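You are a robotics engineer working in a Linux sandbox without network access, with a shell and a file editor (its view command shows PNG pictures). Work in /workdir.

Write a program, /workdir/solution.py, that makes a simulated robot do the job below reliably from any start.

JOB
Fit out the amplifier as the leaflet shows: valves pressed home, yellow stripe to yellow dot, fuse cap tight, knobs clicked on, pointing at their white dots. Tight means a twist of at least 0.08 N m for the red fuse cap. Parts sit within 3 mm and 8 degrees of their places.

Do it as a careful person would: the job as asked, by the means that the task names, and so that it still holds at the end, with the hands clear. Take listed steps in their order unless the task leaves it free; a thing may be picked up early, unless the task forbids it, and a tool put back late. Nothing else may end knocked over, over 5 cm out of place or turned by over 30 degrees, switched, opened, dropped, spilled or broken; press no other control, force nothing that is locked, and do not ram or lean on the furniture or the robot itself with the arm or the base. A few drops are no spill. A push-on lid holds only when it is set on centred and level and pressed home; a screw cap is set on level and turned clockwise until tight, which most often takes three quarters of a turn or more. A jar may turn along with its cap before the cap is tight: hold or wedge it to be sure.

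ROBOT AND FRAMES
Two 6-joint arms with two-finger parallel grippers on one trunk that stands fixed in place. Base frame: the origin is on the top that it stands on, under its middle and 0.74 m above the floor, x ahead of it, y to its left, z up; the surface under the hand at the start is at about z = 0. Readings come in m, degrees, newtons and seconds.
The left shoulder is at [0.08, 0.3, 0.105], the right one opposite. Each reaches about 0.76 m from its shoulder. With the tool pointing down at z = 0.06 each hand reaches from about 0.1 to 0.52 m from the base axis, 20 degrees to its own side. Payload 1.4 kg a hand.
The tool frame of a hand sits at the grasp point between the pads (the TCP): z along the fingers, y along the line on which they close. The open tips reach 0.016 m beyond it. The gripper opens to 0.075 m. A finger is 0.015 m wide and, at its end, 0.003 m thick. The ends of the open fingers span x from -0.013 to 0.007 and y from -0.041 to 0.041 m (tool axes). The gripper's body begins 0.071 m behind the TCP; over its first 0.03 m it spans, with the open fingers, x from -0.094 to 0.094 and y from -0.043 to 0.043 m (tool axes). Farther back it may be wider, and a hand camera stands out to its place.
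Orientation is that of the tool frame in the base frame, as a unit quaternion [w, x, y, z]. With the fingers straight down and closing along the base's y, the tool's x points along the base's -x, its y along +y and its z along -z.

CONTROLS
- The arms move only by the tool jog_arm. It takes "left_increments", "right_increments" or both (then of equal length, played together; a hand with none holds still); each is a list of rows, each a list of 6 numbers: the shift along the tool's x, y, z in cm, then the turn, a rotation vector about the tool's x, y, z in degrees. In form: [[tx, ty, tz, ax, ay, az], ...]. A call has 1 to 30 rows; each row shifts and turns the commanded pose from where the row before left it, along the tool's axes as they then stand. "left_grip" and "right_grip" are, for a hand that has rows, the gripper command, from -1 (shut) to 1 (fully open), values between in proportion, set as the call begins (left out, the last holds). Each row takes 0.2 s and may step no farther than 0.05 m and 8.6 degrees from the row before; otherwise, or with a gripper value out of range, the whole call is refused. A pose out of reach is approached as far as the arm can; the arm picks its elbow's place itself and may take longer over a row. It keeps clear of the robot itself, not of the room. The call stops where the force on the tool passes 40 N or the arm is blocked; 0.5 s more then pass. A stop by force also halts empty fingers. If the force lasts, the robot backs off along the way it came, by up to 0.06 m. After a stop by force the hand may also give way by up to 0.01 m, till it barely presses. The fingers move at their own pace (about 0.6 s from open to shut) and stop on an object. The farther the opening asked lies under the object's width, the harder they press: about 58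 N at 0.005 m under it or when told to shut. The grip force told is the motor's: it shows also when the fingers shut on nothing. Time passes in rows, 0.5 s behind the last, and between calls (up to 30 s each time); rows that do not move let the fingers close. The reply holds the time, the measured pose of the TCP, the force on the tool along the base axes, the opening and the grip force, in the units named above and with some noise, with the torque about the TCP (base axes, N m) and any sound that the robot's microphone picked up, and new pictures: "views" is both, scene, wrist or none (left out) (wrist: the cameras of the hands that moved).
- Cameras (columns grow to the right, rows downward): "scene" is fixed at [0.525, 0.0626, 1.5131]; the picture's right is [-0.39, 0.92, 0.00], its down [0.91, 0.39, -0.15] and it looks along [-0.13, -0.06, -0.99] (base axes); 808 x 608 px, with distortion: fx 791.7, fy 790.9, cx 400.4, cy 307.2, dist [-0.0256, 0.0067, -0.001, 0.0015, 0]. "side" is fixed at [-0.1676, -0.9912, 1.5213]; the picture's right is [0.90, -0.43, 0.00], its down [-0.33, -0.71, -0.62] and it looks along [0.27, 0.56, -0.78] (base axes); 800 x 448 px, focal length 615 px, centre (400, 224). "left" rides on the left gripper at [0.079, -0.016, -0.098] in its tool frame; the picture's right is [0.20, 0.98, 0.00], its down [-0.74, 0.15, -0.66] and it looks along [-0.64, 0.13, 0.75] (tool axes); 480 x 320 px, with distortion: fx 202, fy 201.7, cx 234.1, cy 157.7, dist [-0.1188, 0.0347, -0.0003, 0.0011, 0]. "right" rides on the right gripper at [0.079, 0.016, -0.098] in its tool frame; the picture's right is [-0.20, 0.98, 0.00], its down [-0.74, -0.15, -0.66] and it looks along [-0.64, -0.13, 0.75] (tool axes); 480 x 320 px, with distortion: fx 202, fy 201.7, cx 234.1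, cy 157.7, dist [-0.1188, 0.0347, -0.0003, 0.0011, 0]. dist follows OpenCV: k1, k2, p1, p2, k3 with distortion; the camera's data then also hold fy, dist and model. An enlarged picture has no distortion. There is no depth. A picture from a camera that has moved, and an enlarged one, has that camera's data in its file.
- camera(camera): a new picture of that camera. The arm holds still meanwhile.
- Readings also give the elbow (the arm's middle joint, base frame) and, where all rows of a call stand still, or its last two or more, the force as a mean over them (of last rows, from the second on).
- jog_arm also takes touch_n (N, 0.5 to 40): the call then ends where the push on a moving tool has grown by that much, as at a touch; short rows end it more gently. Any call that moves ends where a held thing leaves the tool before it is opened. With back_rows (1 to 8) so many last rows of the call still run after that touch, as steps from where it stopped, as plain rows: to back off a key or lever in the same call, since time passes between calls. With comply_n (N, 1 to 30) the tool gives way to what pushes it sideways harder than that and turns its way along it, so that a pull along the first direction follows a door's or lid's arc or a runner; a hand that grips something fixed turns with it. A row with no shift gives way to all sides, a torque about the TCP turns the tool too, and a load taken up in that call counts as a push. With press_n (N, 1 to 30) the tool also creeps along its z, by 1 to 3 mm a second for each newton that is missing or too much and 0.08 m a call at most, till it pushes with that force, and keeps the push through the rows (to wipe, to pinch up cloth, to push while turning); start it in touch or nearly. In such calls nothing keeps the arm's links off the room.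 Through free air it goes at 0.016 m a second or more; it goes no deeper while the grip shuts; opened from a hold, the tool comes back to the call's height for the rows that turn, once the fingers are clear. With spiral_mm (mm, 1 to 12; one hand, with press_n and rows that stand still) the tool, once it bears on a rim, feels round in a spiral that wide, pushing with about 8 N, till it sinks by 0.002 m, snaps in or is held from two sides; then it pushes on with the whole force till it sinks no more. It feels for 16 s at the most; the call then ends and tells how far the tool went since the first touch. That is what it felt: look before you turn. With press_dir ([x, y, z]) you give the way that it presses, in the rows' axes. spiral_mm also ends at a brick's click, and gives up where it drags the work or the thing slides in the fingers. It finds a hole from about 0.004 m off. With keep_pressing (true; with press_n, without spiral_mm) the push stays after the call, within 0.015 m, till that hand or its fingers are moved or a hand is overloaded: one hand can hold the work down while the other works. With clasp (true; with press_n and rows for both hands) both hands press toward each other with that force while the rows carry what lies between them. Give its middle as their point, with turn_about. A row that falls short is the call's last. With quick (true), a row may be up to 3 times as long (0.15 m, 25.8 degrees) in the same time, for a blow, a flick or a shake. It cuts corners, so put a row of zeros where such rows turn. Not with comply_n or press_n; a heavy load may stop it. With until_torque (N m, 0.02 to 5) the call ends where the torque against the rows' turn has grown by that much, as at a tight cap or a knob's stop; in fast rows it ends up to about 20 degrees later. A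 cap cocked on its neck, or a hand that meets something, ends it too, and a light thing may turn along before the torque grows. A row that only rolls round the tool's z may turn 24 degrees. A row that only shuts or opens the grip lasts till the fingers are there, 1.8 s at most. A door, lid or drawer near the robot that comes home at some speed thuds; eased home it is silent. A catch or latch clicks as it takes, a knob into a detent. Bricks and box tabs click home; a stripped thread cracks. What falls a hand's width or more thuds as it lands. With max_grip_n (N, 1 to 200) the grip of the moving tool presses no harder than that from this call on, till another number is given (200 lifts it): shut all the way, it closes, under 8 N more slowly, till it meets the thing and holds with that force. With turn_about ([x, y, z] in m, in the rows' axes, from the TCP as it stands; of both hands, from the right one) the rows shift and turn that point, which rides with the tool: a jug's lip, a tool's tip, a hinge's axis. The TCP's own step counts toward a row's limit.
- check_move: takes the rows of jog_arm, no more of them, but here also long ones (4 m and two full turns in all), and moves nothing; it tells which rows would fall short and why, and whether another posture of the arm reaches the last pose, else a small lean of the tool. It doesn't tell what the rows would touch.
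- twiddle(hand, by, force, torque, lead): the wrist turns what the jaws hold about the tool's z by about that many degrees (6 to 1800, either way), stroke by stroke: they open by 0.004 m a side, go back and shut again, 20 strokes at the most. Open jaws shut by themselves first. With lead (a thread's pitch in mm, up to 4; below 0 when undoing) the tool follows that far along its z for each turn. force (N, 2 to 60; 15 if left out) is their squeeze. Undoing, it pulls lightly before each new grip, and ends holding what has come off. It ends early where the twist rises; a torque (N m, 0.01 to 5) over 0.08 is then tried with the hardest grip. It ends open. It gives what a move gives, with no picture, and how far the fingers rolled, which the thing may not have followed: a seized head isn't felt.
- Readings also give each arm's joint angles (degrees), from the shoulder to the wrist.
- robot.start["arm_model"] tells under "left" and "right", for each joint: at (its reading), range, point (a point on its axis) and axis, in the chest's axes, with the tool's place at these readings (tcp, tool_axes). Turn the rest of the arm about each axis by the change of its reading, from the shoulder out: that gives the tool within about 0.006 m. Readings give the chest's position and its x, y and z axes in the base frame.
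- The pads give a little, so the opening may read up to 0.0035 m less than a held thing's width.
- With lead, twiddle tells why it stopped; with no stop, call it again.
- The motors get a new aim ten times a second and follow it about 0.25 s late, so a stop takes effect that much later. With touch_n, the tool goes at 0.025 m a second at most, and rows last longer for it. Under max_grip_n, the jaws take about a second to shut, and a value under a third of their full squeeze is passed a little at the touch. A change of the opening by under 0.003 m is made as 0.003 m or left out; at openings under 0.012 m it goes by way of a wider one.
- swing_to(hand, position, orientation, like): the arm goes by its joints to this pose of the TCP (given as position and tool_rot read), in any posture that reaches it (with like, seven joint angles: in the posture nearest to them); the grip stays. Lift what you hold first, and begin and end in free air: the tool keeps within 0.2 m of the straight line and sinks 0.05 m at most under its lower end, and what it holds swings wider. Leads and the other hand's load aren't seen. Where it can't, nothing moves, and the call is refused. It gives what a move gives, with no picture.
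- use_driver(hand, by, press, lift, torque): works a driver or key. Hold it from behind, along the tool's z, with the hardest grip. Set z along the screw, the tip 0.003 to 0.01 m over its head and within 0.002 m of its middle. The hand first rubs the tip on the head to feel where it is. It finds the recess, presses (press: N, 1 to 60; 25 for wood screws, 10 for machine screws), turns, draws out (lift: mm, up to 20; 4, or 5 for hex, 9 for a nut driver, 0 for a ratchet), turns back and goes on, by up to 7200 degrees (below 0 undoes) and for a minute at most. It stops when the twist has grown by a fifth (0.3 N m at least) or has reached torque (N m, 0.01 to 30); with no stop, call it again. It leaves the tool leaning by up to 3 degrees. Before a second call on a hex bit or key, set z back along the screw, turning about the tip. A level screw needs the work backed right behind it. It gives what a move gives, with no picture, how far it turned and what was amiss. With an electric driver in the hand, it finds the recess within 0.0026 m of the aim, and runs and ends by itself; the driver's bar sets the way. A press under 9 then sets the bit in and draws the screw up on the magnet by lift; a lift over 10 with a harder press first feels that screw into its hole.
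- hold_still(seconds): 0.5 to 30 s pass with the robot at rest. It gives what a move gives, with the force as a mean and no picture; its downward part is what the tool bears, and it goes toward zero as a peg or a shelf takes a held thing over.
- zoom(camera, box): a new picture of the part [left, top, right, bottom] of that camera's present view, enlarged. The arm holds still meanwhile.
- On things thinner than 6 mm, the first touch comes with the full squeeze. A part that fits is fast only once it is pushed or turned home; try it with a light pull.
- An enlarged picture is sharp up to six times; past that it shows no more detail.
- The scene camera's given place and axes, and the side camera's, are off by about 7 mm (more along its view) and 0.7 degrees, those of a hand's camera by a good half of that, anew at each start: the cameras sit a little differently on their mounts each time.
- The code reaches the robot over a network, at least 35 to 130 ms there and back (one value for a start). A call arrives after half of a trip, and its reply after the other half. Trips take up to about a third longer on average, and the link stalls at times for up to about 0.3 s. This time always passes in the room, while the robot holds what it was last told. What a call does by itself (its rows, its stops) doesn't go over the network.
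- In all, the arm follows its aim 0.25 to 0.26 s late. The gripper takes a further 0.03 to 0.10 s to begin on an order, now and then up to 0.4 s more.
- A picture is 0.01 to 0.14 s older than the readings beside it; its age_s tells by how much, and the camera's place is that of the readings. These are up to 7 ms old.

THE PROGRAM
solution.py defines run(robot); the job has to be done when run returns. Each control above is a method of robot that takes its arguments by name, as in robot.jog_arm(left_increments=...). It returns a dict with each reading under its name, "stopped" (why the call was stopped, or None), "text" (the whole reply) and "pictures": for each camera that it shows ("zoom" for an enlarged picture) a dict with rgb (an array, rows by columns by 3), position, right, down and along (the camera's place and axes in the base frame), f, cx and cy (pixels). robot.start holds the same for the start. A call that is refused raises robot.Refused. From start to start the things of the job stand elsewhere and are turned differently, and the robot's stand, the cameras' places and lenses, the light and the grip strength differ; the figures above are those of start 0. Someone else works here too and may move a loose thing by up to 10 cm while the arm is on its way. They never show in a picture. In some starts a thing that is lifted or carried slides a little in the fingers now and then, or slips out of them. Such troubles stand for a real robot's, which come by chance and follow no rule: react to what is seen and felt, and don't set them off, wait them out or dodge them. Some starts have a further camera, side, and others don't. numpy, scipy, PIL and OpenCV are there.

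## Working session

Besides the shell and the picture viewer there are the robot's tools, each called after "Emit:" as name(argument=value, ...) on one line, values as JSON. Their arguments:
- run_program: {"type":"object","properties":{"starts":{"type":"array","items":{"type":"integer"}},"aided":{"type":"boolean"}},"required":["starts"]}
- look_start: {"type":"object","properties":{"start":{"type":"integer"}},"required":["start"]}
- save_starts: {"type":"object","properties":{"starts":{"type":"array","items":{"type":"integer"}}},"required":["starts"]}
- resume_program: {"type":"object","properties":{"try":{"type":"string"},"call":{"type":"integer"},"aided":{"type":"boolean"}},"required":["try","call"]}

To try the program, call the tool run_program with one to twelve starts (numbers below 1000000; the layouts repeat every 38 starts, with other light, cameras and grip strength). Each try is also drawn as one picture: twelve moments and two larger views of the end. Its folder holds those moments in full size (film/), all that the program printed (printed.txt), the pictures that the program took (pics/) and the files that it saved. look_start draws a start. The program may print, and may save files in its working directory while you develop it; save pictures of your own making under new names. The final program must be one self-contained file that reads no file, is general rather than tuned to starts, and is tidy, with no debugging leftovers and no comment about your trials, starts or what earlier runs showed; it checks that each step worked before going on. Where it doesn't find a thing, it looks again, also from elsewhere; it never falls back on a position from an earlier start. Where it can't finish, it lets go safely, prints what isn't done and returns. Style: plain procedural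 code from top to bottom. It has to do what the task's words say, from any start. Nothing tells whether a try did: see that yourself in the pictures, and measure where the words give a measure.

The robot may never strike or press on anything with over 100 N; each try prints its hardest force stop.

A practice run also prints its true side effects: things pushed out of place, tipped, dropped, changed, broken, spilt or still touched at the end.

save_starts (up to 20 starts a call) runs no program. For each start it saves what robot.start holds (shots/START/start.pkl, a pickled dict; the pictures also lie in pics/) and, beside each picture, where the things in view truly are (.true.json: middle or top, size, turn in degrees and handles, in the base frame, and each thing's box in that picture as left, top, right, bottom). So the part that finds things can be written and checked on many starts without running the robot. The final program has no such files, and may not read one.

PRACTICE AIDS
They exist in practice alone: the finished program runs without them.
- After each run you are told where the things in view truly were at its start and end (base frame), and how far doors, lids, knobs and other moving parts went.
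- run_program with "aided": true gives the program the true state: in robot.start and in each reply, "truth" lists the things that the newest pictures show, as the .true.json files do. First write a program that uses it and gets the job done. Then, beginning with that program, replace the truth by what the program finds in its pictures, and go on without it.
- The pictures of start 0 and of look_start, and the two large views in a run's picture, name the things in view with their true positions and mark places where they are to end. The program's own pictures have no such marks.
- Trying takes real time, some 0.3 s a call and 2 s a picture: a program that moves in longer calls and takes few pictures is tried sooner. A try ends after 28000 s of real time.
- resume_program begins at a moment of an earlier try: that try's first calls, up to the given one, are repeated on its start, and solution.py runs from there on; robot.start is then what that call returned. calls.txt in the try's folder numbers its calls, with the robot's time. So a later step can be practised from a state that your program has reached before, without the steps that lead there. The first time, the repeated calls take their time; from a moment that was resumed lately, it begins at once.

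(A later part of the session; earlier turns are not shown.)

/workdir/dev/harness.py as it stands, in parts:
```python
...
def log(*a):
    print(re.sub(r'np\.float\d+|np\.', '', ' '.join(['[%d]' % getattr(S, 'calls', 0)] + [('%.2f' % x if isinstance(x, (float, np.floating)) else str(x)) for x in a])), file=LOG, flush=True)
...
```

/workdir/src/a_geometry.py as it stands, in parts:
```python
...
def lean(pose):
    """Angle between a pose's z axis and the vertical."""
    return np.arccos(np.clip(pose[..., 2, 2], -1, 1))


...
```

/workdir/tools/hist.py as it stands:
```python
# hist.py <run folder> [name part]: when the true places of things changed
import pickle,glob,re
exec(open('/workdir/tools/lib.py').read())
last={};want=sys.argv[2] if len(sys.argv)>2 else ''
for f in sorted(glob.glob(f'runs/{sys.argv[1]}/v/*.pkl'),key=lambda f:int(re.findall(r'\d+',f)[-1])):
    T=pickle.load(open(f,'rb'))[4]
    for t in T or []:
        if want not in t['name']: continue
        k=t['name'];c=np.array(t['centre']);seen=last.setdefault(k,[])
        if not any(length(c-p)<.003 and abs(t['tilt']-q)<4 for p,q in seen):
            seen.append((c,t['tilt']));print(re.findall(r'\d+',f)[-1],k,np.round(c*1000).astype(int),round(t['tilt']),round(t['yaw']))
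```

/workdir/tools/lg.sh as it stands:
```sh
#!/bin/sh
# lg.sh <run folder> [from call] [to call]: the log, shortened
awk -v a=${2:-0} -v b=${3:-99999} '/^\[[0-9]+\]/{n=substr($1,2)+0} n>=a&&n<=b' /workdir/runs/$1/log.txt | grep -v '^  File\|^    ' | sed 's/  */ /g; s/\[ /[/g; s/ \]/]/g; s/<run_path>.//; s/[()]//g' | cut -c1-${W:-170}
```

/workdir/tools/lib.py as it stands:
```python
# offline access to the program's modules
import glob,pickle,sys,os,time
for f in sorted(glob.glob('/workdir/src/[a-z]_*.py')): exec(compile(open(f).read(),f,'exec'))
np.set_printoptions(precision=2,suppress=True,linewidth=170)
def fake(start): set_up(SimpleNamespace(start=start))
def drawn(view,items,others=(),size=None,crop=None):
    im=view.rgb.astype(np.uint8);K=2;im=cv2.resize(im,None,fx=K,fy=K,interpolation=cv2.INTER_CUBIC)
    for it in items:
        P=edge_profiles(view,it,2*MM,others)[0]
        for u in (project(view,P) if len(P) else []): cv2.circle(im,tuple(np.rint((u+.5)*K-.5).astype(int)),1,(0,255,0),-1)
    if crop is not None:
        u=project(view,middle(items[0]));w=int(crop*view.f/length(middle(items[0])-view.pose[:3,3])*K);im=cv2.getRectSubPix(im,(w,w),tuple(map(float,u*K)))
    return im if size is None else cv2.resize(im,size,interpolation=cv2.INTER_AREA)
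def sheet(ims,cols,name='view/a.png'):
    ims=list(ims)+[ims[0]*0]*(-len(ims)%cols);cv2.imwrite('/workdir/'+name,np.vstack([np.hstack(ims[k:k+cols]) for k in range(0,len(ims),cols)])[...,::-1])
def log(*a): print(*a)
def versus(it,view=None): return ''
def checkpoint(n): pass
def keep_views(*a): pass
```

```bash
cd /workdir; cat > /tmp/a.py <<'E'
import re,glob,sys
for run in sorted(glob.glob('runs/042_start*')):
    on=False;s=''
    for l in open(run+'/log.txt'):
        if '=== ' in l:
            if s: print(run[-2:],s)
            on='leg can' in l;s=''
        if not on: continue
        t=re.sub(r' +',' ',l).replace('[ ','[').replace(' ]',']').strip()
        if ' put ' in t: s+=' PUT g'+t.split()[-1]
        m=re.search(r'hold .*err (.*)',t)
        if m and 'PUT' in s: s+=' '+m[1]
        m=re.search(r'tap (\d+) \[.*?\] (\[.*?\]) \[(.*?),(.*?),',t)
        if m and s.count(' %s:'%m[1])<2: s+=' %s:%s'%(m[1],m[2])
        elif m: s+='.'
        m=re.search(r'sink 0 3 (\[.*?\])',t)
        if m: s+=' S'+m[1]
E
python3 /tmp/a.py | cut -c1-260
```

```text
48  PUT g20 [0.5 -0.8 -0.1] lean 1/0 72:[-1.5 -2.8 64.7] 35:[0.4 1.4 31.9] 14:[0.3 -0.1 13.2] 14:[-0.8 -0.4 10.2] S[-0.4 -1. 0.2]
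48  PUT g20 [-0.2 -0.3 -0.4] lean 1/1 72:[-1.8 -1.4 64.] 35:[-0.1 0.7 32.3] 14:[0.3 0. 12.7] 14:[-0.8 0.2 11.4] S[0.5 -0.8 0.4]
50  PUT g43 [0.5 1.6 -0.8] lean 0/1 72:[-3.5 1.2 56.9] 35:[0.5 0.2 35.] 35:[0.6 -0.8 34.7].......... 14:[0.2 -0.2 11.8] S[-1.1 0.2 -0.3]
50  PUT g44 [-2.1 2.9 -1.2] lean 1/0 72:[-6.1 2.7 62.8] 35:[0.2 -0.7 33.1] 14:[-0.3 0.2 11.2] S[0.9 0.1 1.9]
51  PUT g22 [-6.3 4.2 2.7] lean 0/2 72:[-1.7 0.6 66.4] 35:[0.9 -0.7 36.7] 35:[-1.1 0.9 29.9] 14:[0.1 0.6 10.4] S[-0.2 -0.2 2.3]
51  PUT g20 [-1.4 -0.3 0.2] lean 0/0 72:[-3. 0.7 66.2] 35:[1.3 0.2 29.5] 14:[-0.6 -0.6 13.4] 14:[-0.7 -0. 13.3].... S[-0.7 -0.5 -0.2]
52  PUT g32 [-2.7 -0.7 0.3] lean 0/0 72:[-3.3 -2.4 61.5] 35:[-0. 0.4 34.5] 35:[0.4 -1.3 34.5]... 14:[-0.7 0.1 9.6] S[0.2 -0.1 0.3]
52  PUT g19 [-2.6 -1.4 4.3] lean 2/0 72:[-0.5 -1.7 65.7] 35:[-1.2 -0.6 26.8] 14:[0.4 -0.3 8.8] S[0.8 1.2 3.7]
53  PUT g45 [-0.4 1.1 -1.6] lean 1/1 72:[-5.5 -0.5 62.8] 35:[-3.2 0.7 26.3] 14:[2.1 -1.1 13.5] 14:[1.9 0.1 13.8]....... S[1.8 -2.2 4.8] PUT g44 [0.4 0.9 -0.8] lean 2/7 72:[-5.4 2.3 58.4] 35:[0.7 -0.1 30.9]. S[-0.1 0.3 2.4]
53  PUT g56 [-1.1 2.4 -1.6] lean 0/0 72:[-4.4 -0.2 63.] 35:[0.3 0.5 34.] 35:[-0. -0.1 33.9].. 14:[-0.5 1. 12.] S[0.8 0.6 4.4] PUT g55 [-1.3 1.7 -0.9] lean 3/5 72:[-3.7 3.6 61.6]. 14:[0.5 0. 11.5] S[-0.2 0.4 0.3]
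54  PUT g19 [0.9 0.7 0.1] lean 1/0 72:[-2.4 0.5 66.7] 35:[0.7 0.3 31.2] 14:[-0.3 -0. 11.1] S[0.1 0.2 0.4]
54  PUT g42 [2.5 0.3 -0.9] lean 0/3 72:[-3.5 -0.5 58.8] 35:[0.3 0.5 26.2] 14:[-0.4 0.7 9.3] S[-0.6 0.7 -0.7]
56  PUT g19 [-0.8 2. -0.2] lean 0/1 72:[-2.1 2.1 64.3] 35:[1. -0.6 30.3] 14:[-0.3 -0.1 6.] S[-0.1 0.8 -1.4]
56  PUT g0 [0.5 2. -1.7] lean 1/0
56  PUT g20 [-1.4 2.4 0.2] lean 1/1 72:[-2.8 -0.2 64.3] 35:[0.8 0.4 31.] 14:[-0.1 0.2 7.5] S[-0.7 -0.7 -0.5]
60  PUT g20 [-0.7 0.1 -1.4] lean 0/1 72:[-2. -3.4 63.5] 35:[0.3 1.8 32.4] 14:[-0.6 -0. 9.5] S[-1. 0.1 -1.6]
60  PUT g20 [0.4 -0.1 -0.9] lean 0/1 72:[-0.5 -3.9 65.5] 35:[0.4 -0.2 34.1] 35:[-1. 1. 33.3] 14:[-0. 0.5 11.8] S[-0.4 -1.5 0.3]
67  PUT g48 [-1.8 0.5 2.4] lean 1/1 72:[-2.3 -2.3 63.5] 35:[-2.8 0.2 28.1] 14:[-0.4 1.7 9.9] S[0.2 0.3 1.9]
67  PUT g33 [-0.7 1.2 -0.2] lean 0/1 72:[-2.5 -3.1 64.4] 35:[-1.7 -0.6 33.1] 14:[0. 0.6 13.8] 14:[0.4 0.4 12.8].................. PUT g33 [-2.4 -0. 0.3] lean 8/8 PUT g25 [-2.1 0.7 0.5] lean 0/0
67  PUT g20 [-0.3 1.3 -0.4] lean 0/0 72:[-1.8 1.5 66.6] 35:[0.2 0. 30.7] 14:[0.4 -0.1 13.3] 14:[-0.3 -0.7 13.].... S[-1. -0.3 -0.4]
69  PUT g45 [-0.1 1.6 -0.2] lean 0/1 72:[-2.7 -1.9 61.8] 35:[1.3 0.4 30.3] 14:[0.4 -1.4 8.3] S[-0.3 0.2 -0.3]
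69  PUT g20 [-1.1 0.5 -1.7] lean 0/1 72:[-1.5 2.7 67.2] 35:[1.2 -0.1 32.9] 14:[0.3 0.1 8.5] S[0.3 0.6 -1.4]
```

```bash
cd /workdir; W=170 tools/lg.sh 042_start52 380 420 | head -24;  W=170 tools/lg.sh 042_start52 451 545 | grep -v resync | head -42
```

```text
[380] seated 0.51 [0.8 0.5 2.2 -0. -0. 0.] False | err [-2.2 -0.1 2.2] lean 0/1 spin 1
[380] === leg fat left cost 10.7 at [57.7 11.8 2.3] lean 98 exact tilt 67 h 60 open 58 t 586
[382] resync left [-0.3 -0.8 1.7 -0.9 0. -0.] [-0.1 -0.6 0.5 -0.5 -0.1 -0.1]
[384] reach fat left 0.42 [0.3 4.2 0.7] | err [-1.9 4. 1.2] lean 98/98
[400] hold 0.61 0.59 apart 10.4 moved [1.6 -1.3 0.4] [0.5 1. 0.5] w 41.2 | err [2.1 4.4 2.6] lean 97/98
[400] spin rough 0.01, 0.02, 157
[400] put fat [277.3 224.3 18.] lean 0 tilt 66
[403] hold 0.54 0.59 apart 4.4 moved [4.5 0.9 4.1] [-0.5 5.3 -1.6] w 40.3 | err [-2.9 -2.7 7.4] lean 4/7 spin 17
[403] spin rough 0.07, -0.01, 9
[404] block 0.51 0.80 [-1.7 0. -0.] | err [-3.2 -2.3 -0.] lean 0/0
[411] tap 14 [0. 0.] [-1. 2.8 9.1] [-1.1, -0.9, 5.5]
[412] sink 6 8 [-0.7 2.3 9.1] [-0.9, -1.0, 10.4] 
[413] tap 14 [0. 0.] [-2.4 3.5 9.] [-0.5, 0.7, 5.6]
[414] sink 6 8 [-0.7 3.3 9.] [-0.3, -1.9, 10.0] 
[415] tap 14 [0. 0.] [-0.8 2. 9.1] [-0.7, 0.9, 5.8]
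[416] sink 6 8 [-0.8 2.3 9.] [0.0, 0.1, 9.9] 
[417] tap 14 [0. -0.5] [-0.2 1. 9.1] [-0.9, 0.0, 6.4]
[418] sink 6 8 [-1.2 2.3 8.9] [0.3, -1.7, 9.7] 
[419] tap 14 [0. -1.] [-0.4 -0.8 9.] [0.0, 0.0, 5.9]
[420] sink 6 8 [-0.4 2.7 8.7] [-0.7, -1.3, 9.7] 
[451] SETBACK the fat valve does not go in
[460] scan scene missing []
[460] put fat [345.6 224.7 18.] lean 0 tilt 62
[462] hold 0.47 0.58 apart 11.5 moved [-0.5 -1.4 -0.2] [0.5 -0.4 0.2] w 39.3 | err [-2.9 2. 10.3] lean 6/6 spin 18
[462] spin rough 0.0, -0.05, 0
[462] hold changed
[462] put fat [345.6 224.7 18.] lean 0 tilt 67
[465] hold 0.49 0.57 apart 10.9 moved [-3.8 -0.3 1.9] [0.1 -0.3 -0.6] w 39.3 | err [-3.2 3.9 6.5] lean 1/0 spin 18
[465] spin rough 0.0, -0.06, 0
[466] block 0.44 0.81 [1.2 3.2 -0.] | err [-2.6 0.9 -0.] lean 0/0
[471] tap 14 [0. 0.] [-1.3 0.1 7.2] [0.2, 0.6, 4.5]
[472] sink 0 2.50 [0.6 -1.7 7.3] [-0.7, 1.1, 4.4] 
[477] inspect fat 1 [0.31, 0.27, 0.52] 0.51 rough 0.0, -0.66, 0 | err [-3. -1.2 0.5] lean 0/0 spin 18
[477] === leg fat left cost 4.5 at [34.5 22.4 6.9] lean 0 rough tilt 0 h 56 open 58 t 802
[480] reach fat left 0.49 [1.3 0.7 0.] | err [-1.7 -0.4 0.5] lean 0/0 spin 18
[493] hold 0.49 0.55 apart 13.9 moved [-0.1 -0.7 -0.] [0.4 -1.6 0.] w 43.0 | err [-3.7 0.1 0.] lean 1/0 spin 18
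[493] spin rough 0.0, -0.52, 0
[493] put fat [347.9 161.9 18.] lean 0 tilt 2
[495] hold 0.54 0.57 apart 3.2 moved [0. -1.1 -0.] [1.1 -1.2 -0.] w 43.0 | err [-1.8 -0.3 -0.] lean 1/1 spin 18
[495] spin rough 0.0, -0.52, 0
[496] block 0.56 0.73 [-0.2 -0.8 -0.] | err [-2.7 0.2 -0.] lean 0/0
[501] tap 14 [0. 0.] [-4.7 -0.2 2.2] [0.5, 0.5, 0.6]
[502] sink 0 2.50 [-0.1 -0.7 -0.2] [0.6, -0.2, 3.4] 
[507] inspect fat 1 [0.34, 0.32, 0.57] 0.57 exact 1.0, 0.8, -18 | err [-1.6 -1.2 0.5] lean 0/0 spin -0
[507] === leg fat right cost 1.2 at [34.4 15.8 6.9] lean 0 exact tilt 32 h 56 open 58 t 844
[513] reach fat right 0.57 [0.2 0.5 0.] | err [-1.4 -0.8 0.5] lean 0/0 spin -0
[530] hold 0.40 0.46 apart 16.6 moved [-0.6 -2.4 0.3] [2.2 -0.2 -1.4] w 39.5 | err [-4.1 -1.5 14.1] lean 2/4 spin -7
[530] spin exact 0.73, 0.07, -53
[530] put fat [384.7 -181.3 66.] lean 0 tilt 32
[532] hold 0.41 0.56 apart 14.9 moved [0.6 -1.8 -0.4] [1.1 0. -0.6] w 39.5 | err [-2.2 -3.5 12.5] lean 1/1 spin -7
[532] spin exact 0.62, 0.68, 9
[540] felt [6.2 3.1 11.6] [-0.8, 0.7, 12.6]
[540] change [7.4 3.5 -12.1] -0.65
```

```bash
cd /workdir; W=170 tools/lg.sh 042_start69 527 566 | grep -v resync | head -24;  W=170 tools/lg.sh 042_start69 589 700 | grep -v -E 'resync|tap' | head -42;  W=170 tools/lg.sh 042_start51 330 365 | grep -v -E 'resync'
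```

```text
[527] inspect fat 2 [0.59] 0.61 exact 1.0, 0.97, -3 | err [1.1 -1.9 0.5] lean 83/83
[527] === leg fat left cost 5.0 at [59.2 24.7 2.2] lean 83 exact tilt 67 h 57 open 58 t 801
[531] reach fat left 0.58 [0.4 1.5 0.5] | err [1.5 -0.4 1.] lean 83/83
[549] hold 0.56 0.58 apart 9.2 moved [-0.4 0.4 -1.1] [-0.1 -1.1 -0.4] w 42.8 | err [1.9 -0.5 -0.8] lean 84/83
[549] spin rough 1.0, 0.23, -2
[549] put fat [388.7 287.2 18.] lean 0 tilt 68
[552] hold 0.49 0.49 apart 5.7 moved [4.7 1.9 5.5] [-0.8 6.5 -1.2] w 42.8 | err [2.6 -1.8 2.3] lean 7/1 spin 0
[552] spin rough 0.33, 0.18, 2
[552] hold changed
[552] put fat [388.7 287.2 18.] lean 0 tilt 61
[554] hold 0.50 0.52 apart 3.0 moved [4. 1.8 3.5] [-0.7 4.4 -1.2] w 42.8 | err [1.9 -1.7 2.] lean 3/7 spin -1
[554] spin rough 0.57, 0.19, 0
[555] block 0.66 0.78 [-0.3 0. -0.] | err [0.8 1. -0.] lean 0/0
[561] tap 14 [0. 0.] [0.4 -0.2 10.5] [-0.3, -0.3, 4.2]
[562] sink 6 8 [-0.5 0.2 8.9] [0.0, -0.9, 7.2] 
[563] tap 14 [-1. 0.5] [-0.6 0.6 10.6] [-0.5, -0.4, 4.2]
[564] tap 14 [-0.5 -1.5] [-0. -0.6 10.3] [0.9, 0.1, 4.2]
[565] sink 6 8 [-0. 0.1 8.8] [0.2, -0.6, 7.7] 
[566] tap 14 [1.5 1.] [2.9 0.7 13.9] [0.3, 0.0, 5.3]
[589] SETBACK the fat valve does not go in
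[596] scan scene missing []
[596] put fat [458. 280. 18.] lean 0 tilt 63
[598] hold 0.52 0.55 apart 4.1 moved [4.8 1.7 3.1] [-0.7 4.2 -1.5] w 42.8 | err [2.3 -3.2 2.8] lean 1/9 spin -1
[598] spin rough 0.06, 0.2, 4
[599] block 0.40 0.76 [0.6 -0.6 -0.] | err [1.3 0.4 -0.] lean 0/0
[620] sink 6 8 [0. 0.2 8.5] [-0.3, -0.8, 7.6] 
[627] SETBACK the fat valve does not go in
[634] scan scene missing []
[634] put fat [305.3 403.7 32.2] lean 98 tilt 63
[636] hold 0.51 0.60 apart 11.4 moved [3.8 0.7 1.] [-0.4 1.9 -1.2] w 42.8 | err [1.4 0.5 -3.3] lean 100/107
[636] spin rough 0.67, 0.24, 8
[641] sink 0 2.50 [-3. -3.8 -2.3] [0.8, 0.4, 1.9] 
[648] inspect fat 2 [0.61] 0.61 exact 0.46, 0.07, 14 | err [1.6 2.4 1.1] lean 97/98
[648] === leg fat left cost 3.6 at [28.1 35.7 2.2] lean 97 exact tilt 56 h 57 open 58 t 1085
[652] reach fat left 0.45 [-2.9 -6.6 2.1] | err [-1.3 -4.2 3.1] lean 96/98
[661] hold 0.53 0.57 apart 7.0 moved [0.8 -0.7 0.6] [-0.4 0.9 -0.8] w 40.9 | err [-2. -5. 2.9] lean 94/98
[661] spin rough 0.76, 0.09, 1
[661] put fat [528.3 271.9 18.] lean 0 tilt 55
[664] hold 0.46 0.58 apart 7.7 moved [2.2 -0.6 3.4] [-0.2 3.8 -0.3] w 40.9 | err [0. -3.7 8.9] lean 2/4 spin 1
[664] spin rough 0.91, 0.08, 3
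[665] block 0.36 0.75 [0.2 -1.2 -0.] | err [1.3 -1.3 -0.] lean 0/0
[669] sink 6 8 [-0.6 -0.8 7.4] [0.7, -0.2, 7.6] 
[670] sink 0 2.50 [0.3 0.8 8.6] [-1.6, 0.7, 2.5] 
[670] SETBACK the fat valve does not go down
[678] scan scene missing []
[678] put fat [451.5 213.8 18.] lean 0 tilt 52
[681] hold 0.42 0.56 apart 5.4 moved [1.6 1. 4.7] [-0.7 4.3 -1.] w 40.9 | err [0. 0.5 7.8] lean 1/8 spin 1
[681] spin rough 0.0, 0.06, -1
[682] block 0.13 0.46 [-0.5 -4.1 -0.] | err [0.7 -12.7 -0.] lean 0/0
[685] sink 6 8 [-0.3 1.3 6.6] [0.1, 0.3, 8.3] 
[686] sink 0 2.50 [0.7 -1.1 7.8] [-0.5, 1.9, 3.9] 
[691] inspect fat 1 [0.34, 0.34, 0.6] 0.60 exact 0.97, 0.45, 4 | err [2. 0.5 0.5] lean 0/0 spin 5
[691] === leg fat left cost 0.1 at [45. 21.8 6.9] lean 0 exact tilt 10 h 56 open 58 t 1160
[694] reach fat left 0.54 [-0.4 -0.3 0.] | err [1.6 0.1 0.5] lean 0/0 spin 5
[332] hold 0.60 0.61 apart 4.0 moved [-1.4 0.8 -0.4] [-0.1 -1.1 0.5] w 27.0 | err [-2.9 0.6 -0.1] lean 92/92
[332] spin rough 0.16, 0.0, 158
[332] put tall [435.1 -57. 18.] lean 0 tilt 57
[335] hold 0.60 0.63 apart 2.3 moved [2. 1.8 2.1] [-0.6 2.9 -0.1] w 27.0 | err [-2.5 0.5 1.3] lean 3/1 spin -0
[335] spin rough 0.0, -0.04, 164
[336] block 0.57 0.59 [2.4 2. -0.] | err [-0.4 1.2 -0.] lean 0/0
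[344] tap 14 [0. 0.] [0.9 0.4 9.3] [-1.8, 1.4, 4.7]
[345] sink 6 8 [0.6 0.8 7.1] [0.0, -0.4, 8.4] 
[346] sink 0 2.50 [-0.6 -1.4 9.5] [0.4, 0.1, 4.2] 
[346] SETBACK the tall valve does not go down
[356] scan scene missing []
[356] put tall [367.5 -55.1 18.] lean 0 tilt 53
[359] hold 0.66 0.63 apart 9.4 moved [5.3 3. 3.7] [-1.3 6. -0.9] w 27.0 | err [-0.9 -0.6 2.4] lean 3/4 spin -1
[359] spin rough 0.0, -0.08, 0
[360] block 0.31 0.81 [-4.1 -0.6 -0.] | err [-4.2 -0.5 -0.] lean 0/0
[362] tap 14 [0. 0.] [-0.3 -1.3 2.9] [0.0, 0.4, 3.2]
[363] sink 0 2.50 [0.8 0. 2.7] [-0.4, 1.0, 2.6] 
```

```bash
cd /workdir; export OMP_NUM_THREADS=1; for s in 48 51 69 56 54; do echo == $s; grep -E 'drag|reach (short|fat)|inspect (short|fat)|leg (short|fat)' runs/042_start$s/log.txt | sed 's/  */ /g' | awk -F'[][]' '{print}' | grep -A3 drag | cut -c1-170 | grep -v '^--' | head -20; done; python3 tools/hist.py 042_start48 short; python3 tools/hist.py 042_start69 fat | head -9;  python3 tools/hist.py 042_start51 short | head -6
```

```text
== 48
[661] === drag short left cost 9.4 at [12.8 30.7 1.1] [ 67.5 -25. 0. ] [-0.5 -0.1 -0.9] 21.00
[668] reach short left 0.68 [-1.7 -1.7 3.5] | err [ 0.1 -1.2 -0.3] lean 98/96
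[673] dragged [ 67.5 -25. 0. ] [ 79.9 -28.7 -13.9] [-0.5, 1.1, -0.6]
[682] inspect short 2 [(0.07)] 0.11 unseen ((0.0), (-0.89), 0) | err [75.2 -1.1 -1.6] lean 94/96
[696] inspect short 2 [(0.67)] 0.67 rough ((0.91), (0.08), -69) | err [ 1.2 -1.2 0.8] lean 96/96
[696] === drag short left cost 4.9 at [15. 29.3 1.6] [47.5 -6.6 0. ] [-0.5 -0. -0.9] 21.00
[702] reach short left 0.69 [-0.4 0.9 0.7] | err [ 0.9 -0.3 1.7] lean 97/96
[706] dragged [47.5 -6.6 0. ] [ 58. -11.1 -13.1] [0.0, 0.4, 0.0]
[717] inspect short 2 [(0.08)] 0.08 unseen ((0.0), (-0.57), 0) | err [64.2 -3.7 2.7] lean 96/96
[731] inspect short 2 [(0.69)] 0.69 unseen ((0.0), (-0.87), 0) | err [ 1.8 -0.2 -2.1] lean 96/96
[731] === drag short left cost 7.2 at [14.9 29. 1.3] [47.8 -4.1 0. ] [-0.5 -0. -0.9] 21.00
[737] reach short left 0.68 [-2. 0.1 3. ] | err [-0.2 -0.2 0.8] lean 96/96
[745] dragged [47.8 -4.1 0. ] [ 58. 1.9 -11.6] [-0.2, -0.5, 0.5]
[754] inspect short 2 [(0.08)] 0.11 unseen ((0.0), (-0.04), 88) | err [65.3 15.3 -2.4] lean 87/96
[769] inspect short 2 [(0.68)] 0.68 exact ((1.0), (0.72), -1) | err [ 0.7 -1.2 -0.2] lean 96/96
[769] === leg short right cost 5.8 at [15.7 28.9 1.5] lean 96 exact tilt 56 h 41 open 42 t 1332
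== 51
[678] === drag short left cost 5.7 at [ 14. -18.2 1. ] [23.1 42.1 0. ] [ 0. -0.3 -0.9] 24.00
[684] reach short left 0.68 [-0.7 0.5 3.6] | err [-2.6 -1.7 -2. ] lean 96/96
[693] dragged [23.1 42.1 0. ] [ 21.7 52.1 -16.8] [0.3, 0.9, -0.6]
[701] inspect short 2 [(0.12)] 0.12 unseen ((0.0), (-0.13), 0) | err [-1.1 32.1 -0.8] lean 93/96
[755] inspect short 2 [(0.52)] 0.55 exact ((1.0), (0.92), -3) | err [-0.9 -1.7 -4.6] lean 97/96
[755] === leg short right cost 9.7 at [ 15.3 -17.1 1.1] lean 97 exact tilt 90 h 11 open 46 t 1114
== 69
[406] === drag fat left cost 1.2 at [58. 24.3 2.3] [21.6 10.4 0. ] [ 0.2 0.1 -1. ] 33.00
[411] reach fat left 0.61 [ 0.3 1.6 -0.4] | err [0.5 0.6 0.5] lean 82/83
[420] dragged [21.6 10.4 0. ] [ 7.1 8.2 -3.1] [-3.1, -0.4, 6.2]
[427] inspect fat 2 [(0.58)] 0.58 exact ((1.0), (0.85), -5) | err [0.6 1.5 1.7] lean 97/98
[427] === drag fat left cost 1.9 at [58.3 25.1 2.3] [23.1 -6.5 0. ] [ 0.1 -0.2 -1. ] 24.00
[431] reach fat left 0.72 [-0. 0.1 -0.2] | err [0.6 1.6 1.5] lean 97/98
[439] dragged [23.1 -6.5 0. ] [ 4.8 -2.3 -10.5] [-5.6, 0.3, 4.0]
[445] inspect fat 2 [(0.57)] 0.60 exact ((1.0), (0.91), -9) | err [1.2 0.1 0.5] lean 82/83
[445] === drag fat left cost 1.6 at [58.3 24.7 2.2] [23. -6.7 0. ] [ 0.3 0.3 -0.9] 24.00
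[449] reach fat left 0.61 [-0.8 -1.6 1. ] | err [ 0.5 -1.5 1.5] lean 82/83
[465] dragged [23. -6.7 0. ] [ 4.1 -4.2 -4. ] [-3.0, 1.1, 5.4]
[471] inspect fat 2 [(0.56)] 0.56 exact ((0.97), (0.83), -10) | err [0.2 0.3 1.7] lean 82/83
[471] === drag fat left cost 1.4 at [58. 24.8 2.4] [23.1 6.6 0. ] [ 0.3 0.3 -0.9] 33.00
[474] reach fat left 0.64 [0.1 0.4 0.8] | err [0.4 0.7 2.4] lean 81/83
[487] dragged [23.1 6.6 0. ] [ 9.3 6.5 -5.4] [-1.1, -0.1, 5.7]
[493] inspect fat 2 [(0.56)] 0.58 exact ((1.0), (0.92), -11) | err [1.2 0.1 1.6] lean 97/98
[493] === drag fat left cost 2.2 at [58.5 25.4 2.3] [20.1 13.2 0. ] [ 0.1 -0.2 -1. ] 33.00
[496] reach fat left 0.62 [0.5 1.7 0.3] | err [1.7 1.8 1.8] lean 97/98
[502] dragged [20.1 13.2 0. ] [ 6.5 8.7 -8. ] [-2.4, -0.6, 3.9]
[508] inspect fat 2 [(0.67)] 0.67 exact ((1.0), (0.89), -8) | err [0.7 0.2 1. ] lean 97/98
== 56
[559] === drag short left cost 11.1 at [28.8 27.1 1.6] [-96. -2.4 0. ] [-0.4 -0. -0.9] 21.00
[563] reach short left 0.71 [ 0.5 -1.1 -1.6] | err [-1.1 1.1 -0.9] lean 94/96
[570] dragged [-96. -2.4 0. ] [-80.7 -3.9 -5.6] [1.8, 0.1, 4.1]
[585] inspect short 2 [(0.62)] 0.62 rough ((0.99), (0.13), 3) | err [ 1.6 1.1 -2.2] lean 95/96
[585] === drag short left cost 6.3 at [20.4 26.3 1.3] [-13.7 131.3 0. ] [-0.3 -0.2 -0.9] 21.00
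[590] reach short left 0.68 [-2.8 -1.1 0.9] | err [-1.2 -0.2 -1.1] lean 97/96
[597] dragged [-13.7 131.3 0. ] [ -9.8 124.2 -4. ] [0.4, -1.4, 3.9]
[603] inspect short 2 [(0.64)] 0.64 exact ((0.93), (0.05), 12) | err [ 0.3 1.8 -0.9] lean 97/96
[603] === leg short left cost 8.3 at [19.3 38.3 1.4] lean 97 exact tilt 67 h 13 open 46 t 1006
[606] reach short left 0.71 [-1. -0.7 -0.4] | err [-0.7 1.1 -1.1] lean 97/96
== 54
[187] === drag tall left cost 30.6 at [22.3 43.4 0.7] [18.4 15.4 0. ] [ 0. -0. -1.] 24.00
[476] === leg fat left cost 6.2 at [58.2 19.9 2.1] lean 97 rough tilt 67 h 60 open 58 t 801
[479] reach fat left 0.62 [-2. 1.4 1.8] | err [1.7 2.2 1. ] lean 98/98
[509] inspect fat 1 [(0.33), (0.31), (0.53)] 0.53 rough ((0.0), (-0.01), 76) | err [-4.2 -3.5 0.5] lean 0/0 spin 15
101 short valve [125 311  16] 96 8
101 short valve [ 449 -147   41] 0 -97
640 short valve [ 450 -147   62] 0 -97
642 short valve [227   5 110] 0 1
661 short valve [226   6  89] 0 1
682 short valve [148 299  16] 96 19
717 short valve [146 295  16] 96 23
754 short valve [156 295  16] 96 176
785 short valve [157 291  26] 94 -180
787 short valve [ 449 -147   59] 0 61
812 short valve [ 448 -150   60] 0 61
814 short valve [290   8 111] 0 3
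835 short valve [290   7  89] 0 3
97 fat valve [558 248  21] 83 -51
427 fat valve [561 254  22] 98 25
445 fat valve [560 251  21] 83 -53
493 fat valve [562 258  22] 98 24
527 fat valve [569 253  21] 83 -31
549 fat valve [567 253  43] 83 -31
552 fat valve [366 297  80] 1 163
554 fat valve [365 300  79] 7 154
598 fat valve [435 295  79] 9 155
102 short valve [ 138 -195   16] 96 180
102 short valve [ 383 -610   18] 100 175
593 short valve [ 382 -609   33] 99 -178
597 short valve [363 -64  61] 2 131
611 short valve [355 -60  41] 0 131
626 short valve [355 -62  58] 1 131
```

```bash
cd /workdir; export OMP_NUM_THREADS=1; cat tools/spins.py; cat > /tmp/a.py <<'E'
import pickle,glob,re,numpy as np,sys
from types import SimpleNamespace
for run in sorted(glob.glob('runs/042_start*')):
    hist={}
    for f in sorted(glob.glob(f'{run}/v/*.pkl'),key=lambda f:int(re.findall(r'\d+',f)[-1])):
        T=pickle.load(open(f,'rb'))[4] or []
        for t in T:
            if 'chassis' in t['name']: cy=t['yaw']
        for t in T:
            if 'knob' in t['name'] and abs(t['centre'][2]-.065)<.002:
                k=tuple(np.round(np.array(t['centre'][:2])*50).astype(int));y=round((t['yaw']-cy+180)%360-180)
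                h=hist.setdefault(k,[])
                if not h or h[-1][1]!=y: h.append((int(re.findall(r'\d+',f)[-1]),y))
    print(run[-2:],list(hist.values()))
E
python3 /tmp/a.py; W=170 tools/lg.sh 042_start60 966 1006;  W=170 tools/lg.sh 042_start53 1160 1199
```

```text
import re,sys,glob
for f in sorted(glob.glob('/workdir/runs/%s*/log.txt'%sys.argv[1])):
    out=[];cur=None
    for l in open(f):
        w=l.split()
        if len(w)<2: continue
        if w[1]=='hold': m=re.search(r'spin (\S+)',l);hs=m[1] if m else '?'
        if w[1]=='put': kind=w[2];tilt=w[-1];rel=[];n9=0
        if w[1]=='sink' and w[3]=='9': n9+=1
        if w[1]=='relaxed': rel.append(re.search(r'(\S+)\s*\]$',l.strip())[1].strip('['))
        if w[1]=='seated' and kind in('tall','short','fat','knob'):
            m=re.search(r'spin (\S+)',l);out.append(f"{kind[0]}{tilt}:{hs}{'k%d'%n9 if n9>1 else ''}/{rel[-1]}>{-int(m[1]) if m else '?'}")
    print(f.split('/')[-2][-2:],' '.join(out))
43 []
48 [[(1163, -2)], [(1197, -1)], [(1237, 0)]]
50 []
51 [[(1207, 1)], [(1241, 0)], [(1293, 0)]]
52 [[(1035, -2)], [(1066, -1)], [(1103, 1)]]
53 [[(1162, 2)], [(1199, -5)], [(1236, -1)]]
54 []
56 [[(995, -2)], [(1033, 0)], [(1063, -1)]]
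60 [[(966, 2)], [(1006, 4)], [(1059, 0)]]
67 [[(1078, 1)], [(1129, 0)], [(1162, -2)]]
69 [[(1139, 0)], [(1173, 1)], [(1209, -1)]]
73 []
[966] seated 0.67 [0.6 -0.2 -0.9 0. -0. 1.7] 1.57, 0.47, 2 | err [-0.4 -0.2 -0.9] lean 0/0 spin -0
[966] === leg knob left cost 2.7 at [16.5 -15.6 0.9] lean 0 exact tilt 10 h 14 open 38 t 1526
[972] reach knob left 0.71 [0.8 0.5 -0.] | err [-2.2 -0.2 -0.] lean 0/0 spin -1
[987] hold 0.59 0.64 apart 3.7 moved [-3.9 -0.9 0.6] [0.4 -1.9 -0.] w 22.8 | err [0.9 -0.3 -1.7] lean 2/0 spin -1
[987] spin exact 1.47, 0.45, -5
[987] put knob [273.7 -89.2 56.] lean 0 tilt 8
[989] hold 0.63 0.64 apart 2.7 moved [-3.8 -0.8 0.6] [0.2 -1.4 0.] w 22.8 | err [-0.2 -1.6 -2.2] lean 0/2 spin -6
[989] spin exact 1.19, 0.44, 1
[993] felt [-0.6 0.1 -2.2] [0.2, 1.1, 2.6]
[993] change [0. 1. 1.7] -0.73
[998] tap 12 [0. 0.] [0.1 0.6 0.5] [-0.3, -0.6, 1.8]
[999] sink 0 3 [0. -0.1 0.] [0.9, -0.2, 5.6] 
[1000] sink 0 9 [-0.2 -0.2 -1.1] [-0.9, 0.4, 8.7] 
[1002] relaxed 20 True [-0.3 -0.5 -0.2] [-0.4 0.1 0.1]
[1006] seated 0.71 [0.7 0.1 -0.5 -0. 0. 4.] 1.56, 0.4, 4 | err [-0.3 0.1 -0.5] lean 0/0 spin 0
[1006] === leg knob left cost 3.7 at [10.6 -18.8 0.9] lean 0 exact tilt 32 h 14 open 38 t 1584
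[1162] seated 0.54 [0.1 0.1 -0.7 0. -0. 2.5] 1.69, 0.59, 2 | err [-0.9 0.9 -0.7] lean 0/0 spin 0
[1162] === leg knob left cost 1.4 at [19.2 -11. 0.9] lean 0 exact tilt 0 h 14 open 38 t 1815
[1165] reach knob left 0.71 [1.1 2.6 0.] | err [-0.4 0. 0.] lean 0/0 spin 1
[1174] hold 0.47 0.51 apart 5.8 moved [-2.1 0.7 0.] [-0.3 -0.5 0.] w 22.8 | err [1.3 0.2 -0.9] lean 1/0 spin 0
[1174] spin exact 1.42, 0.54, 5
[1174] put knob [404.3 249.9 56.] lean 0 tilt 1
[1176] hold 0.44 0.53 apart 5.5 moved [-2.1 0.8 0.] [-0.2 -0.5 0.] w 22.8 | err [0.7 0.3 -2.7] lean 0/1 spin 5
[1176] spin exact 1.47, 0.54, 0
[1184] felt [1.1 0. -3.] [0.1, 0.5, 5.1]
[1184] change [-1.2 -0.4 2.5] -0.81
[1189] tap 12 [0. 0.] [-0. -0.2 4.4] [-0.4, 0.5, 0.2]
[1190] sink 0 3 [0.4 0.1 0.3] [1.1, -0.4, 4.3] 
[1191] sink 0 9 [0.9 0.9 -0.6] [-0.6, 0.3, 9.1] 
[1193] relaxed 20 False [0.3 0.3 1.2] [-0.1 0.6 0.4]
[1195] relaxed 25 True [0.1 0.5 -0.4] [0.3 0.5 0.5]
[1199] seated 0.55 [-0.7 0. -0.9 0. 0. -3.3] 1.63, 0.6, -3 | err [-1. 1.8 -0.9] lean 0/0 spin 2
[1199] === leg knob left cost 1.9 at [17.2 10.9 0.9] lean 0 exact tilt 10 h 14 open 38 t 1863
```

```bash
cd /workdir; export OMP_NUM_THREADS=1; cat > /tmp/a.py <<'E'
import re,glob,numpy as np
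R={}
for run in sorted(glob.glob('runs/042_start*')+glob.glob('runs/036_start*')):
    for l in open(run+'/log.txt'):
        w=l.split()
        if len(w)<3: continue
        if w[1]=='===': kind=w[3];mark=l.split('lean')[-1].split()[1] if w[2]=='leg' else '';h=[];ch=[];tilt=re.search(r'tilt (\d+)',l);lean=re.search(r'lean (\d+)',l)
        if w[1]=='hold':
            m=re.search(r'spin (\S+)',l);h.append(int(m[1]) if m else None)
        if w[1]=='spin': ch.append(int(re.sub(r'[()]','',w[-1])))
        if w[1]=='seated' and kind in('knob','tall','short','fat') and mark=='exact' and len(h)==2 and None not in h and int(lean[1])<5:
            R.setdefault(kind,[]).append((h[0],h[1],h[1]+ch[-1],int(tilt[1])))
for k,v in R.items():
    v=np.array(v);print(k,len(v),'rms',np.sqrt((v[:,:3]**2).mean(0)).round(1),'max',np.abs(v[:,:3]).max(0))
print(R['knob'])
E
python3 /tmp/a.py; sed -n '/^def measure_spin/,$p' src/f_finding.py | head -90
```

```text
tall 72 rms [ 6.4  5.  46.5] max [ 35  33 172]
fat 16 rms [ 2.3  1.5 13.1] max [ 5  4 52]
short 30 rms [ 1.7  1.7 57.9] max [  5   5 168]
knob 41 rms [ 0.8  1.8 22. ] max [  2   6 140]
[(0, -3, 0, 10), (0, 2, 2, 32), (-1, 0, -1, 0), (1, 0, 0, 0), (0, 0, 0, 0), (-1, 0, 0, 10), (0, -1, 0, 0), (2, 2, 3, 0), (1, 1, 1, 20), (-1, 3, 2, 0), (1, -2, -2, 32), (1, -2, -2, 0), (1, -1, -1, 0), (0, -1, -2, 32), (1, 2, 3, 10), (0, 1, 1, 32), (0, -1, -1, 0), (-1, 1, 1, 20), (0, 0, -140, 10), (1, 0, 0, 20), (0, 1, 0, 0), (0, 2, 1, 0), (0, -2, 0, 0), (0, 3, 2, 10), (1, 2, 2, 0), (-1, 0, 7, 32), (0, -1, -1, 0), (0, 5, 5, 0), (1, 0, 0, 10), (0, 0, 2, 0), (0, 1, -1, 32), (1, 0, 0, 0), (0, 0, -2, 10), (-1, -6, -5, 10), (1, 0, -1, 0), (-1, -1, -1, 10), (1, 1, 1, 0), (-1, 2, 2, 32), (0, 0, 0, 0), (0, 0, -3, 32), (-1, 1, 2, 10)]
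def measure_spin(item, view):
    """Turn a valve or knob about its axis so that its mark lies toward +x; False if the mark does not show."""
    spins = np.arange(0, 360, 1.5) * DEG
    profile, square = (pointer_profile if item.kind == "knob" else stripe_profile)(item, view, spins)
    profile = ndimage.gaussian_filter1d(profile, 1.5, mode="wrap")
    offsets = wrap(spins - spins[profile.argmax()])
    crest = np.maximum(profile - 0.5 * profile.max(), 1e-9) * (np.abs(offsets) < 25 * DEG)
    plain = np.average(square, weights=crest) > 0.28
    item.profile = round(profile.max(), 2), round(np.average(square, weights=crest), 2), round(wrap(spins[profile.argmax()] + np.average(offsets, weights=crest)) / DEG)  # dev
    shows = profile.max() > (0.5 if item.kind == "knob" else 0.78)
    if shows and (plain or item.mark == "unseen"):
        item.pose = item.pose @ turn(2, spins[profile.argmax()] + np.average(offsets, weights=crest))
        item.mark = "exact" if plain else "rough"
    return shows
```

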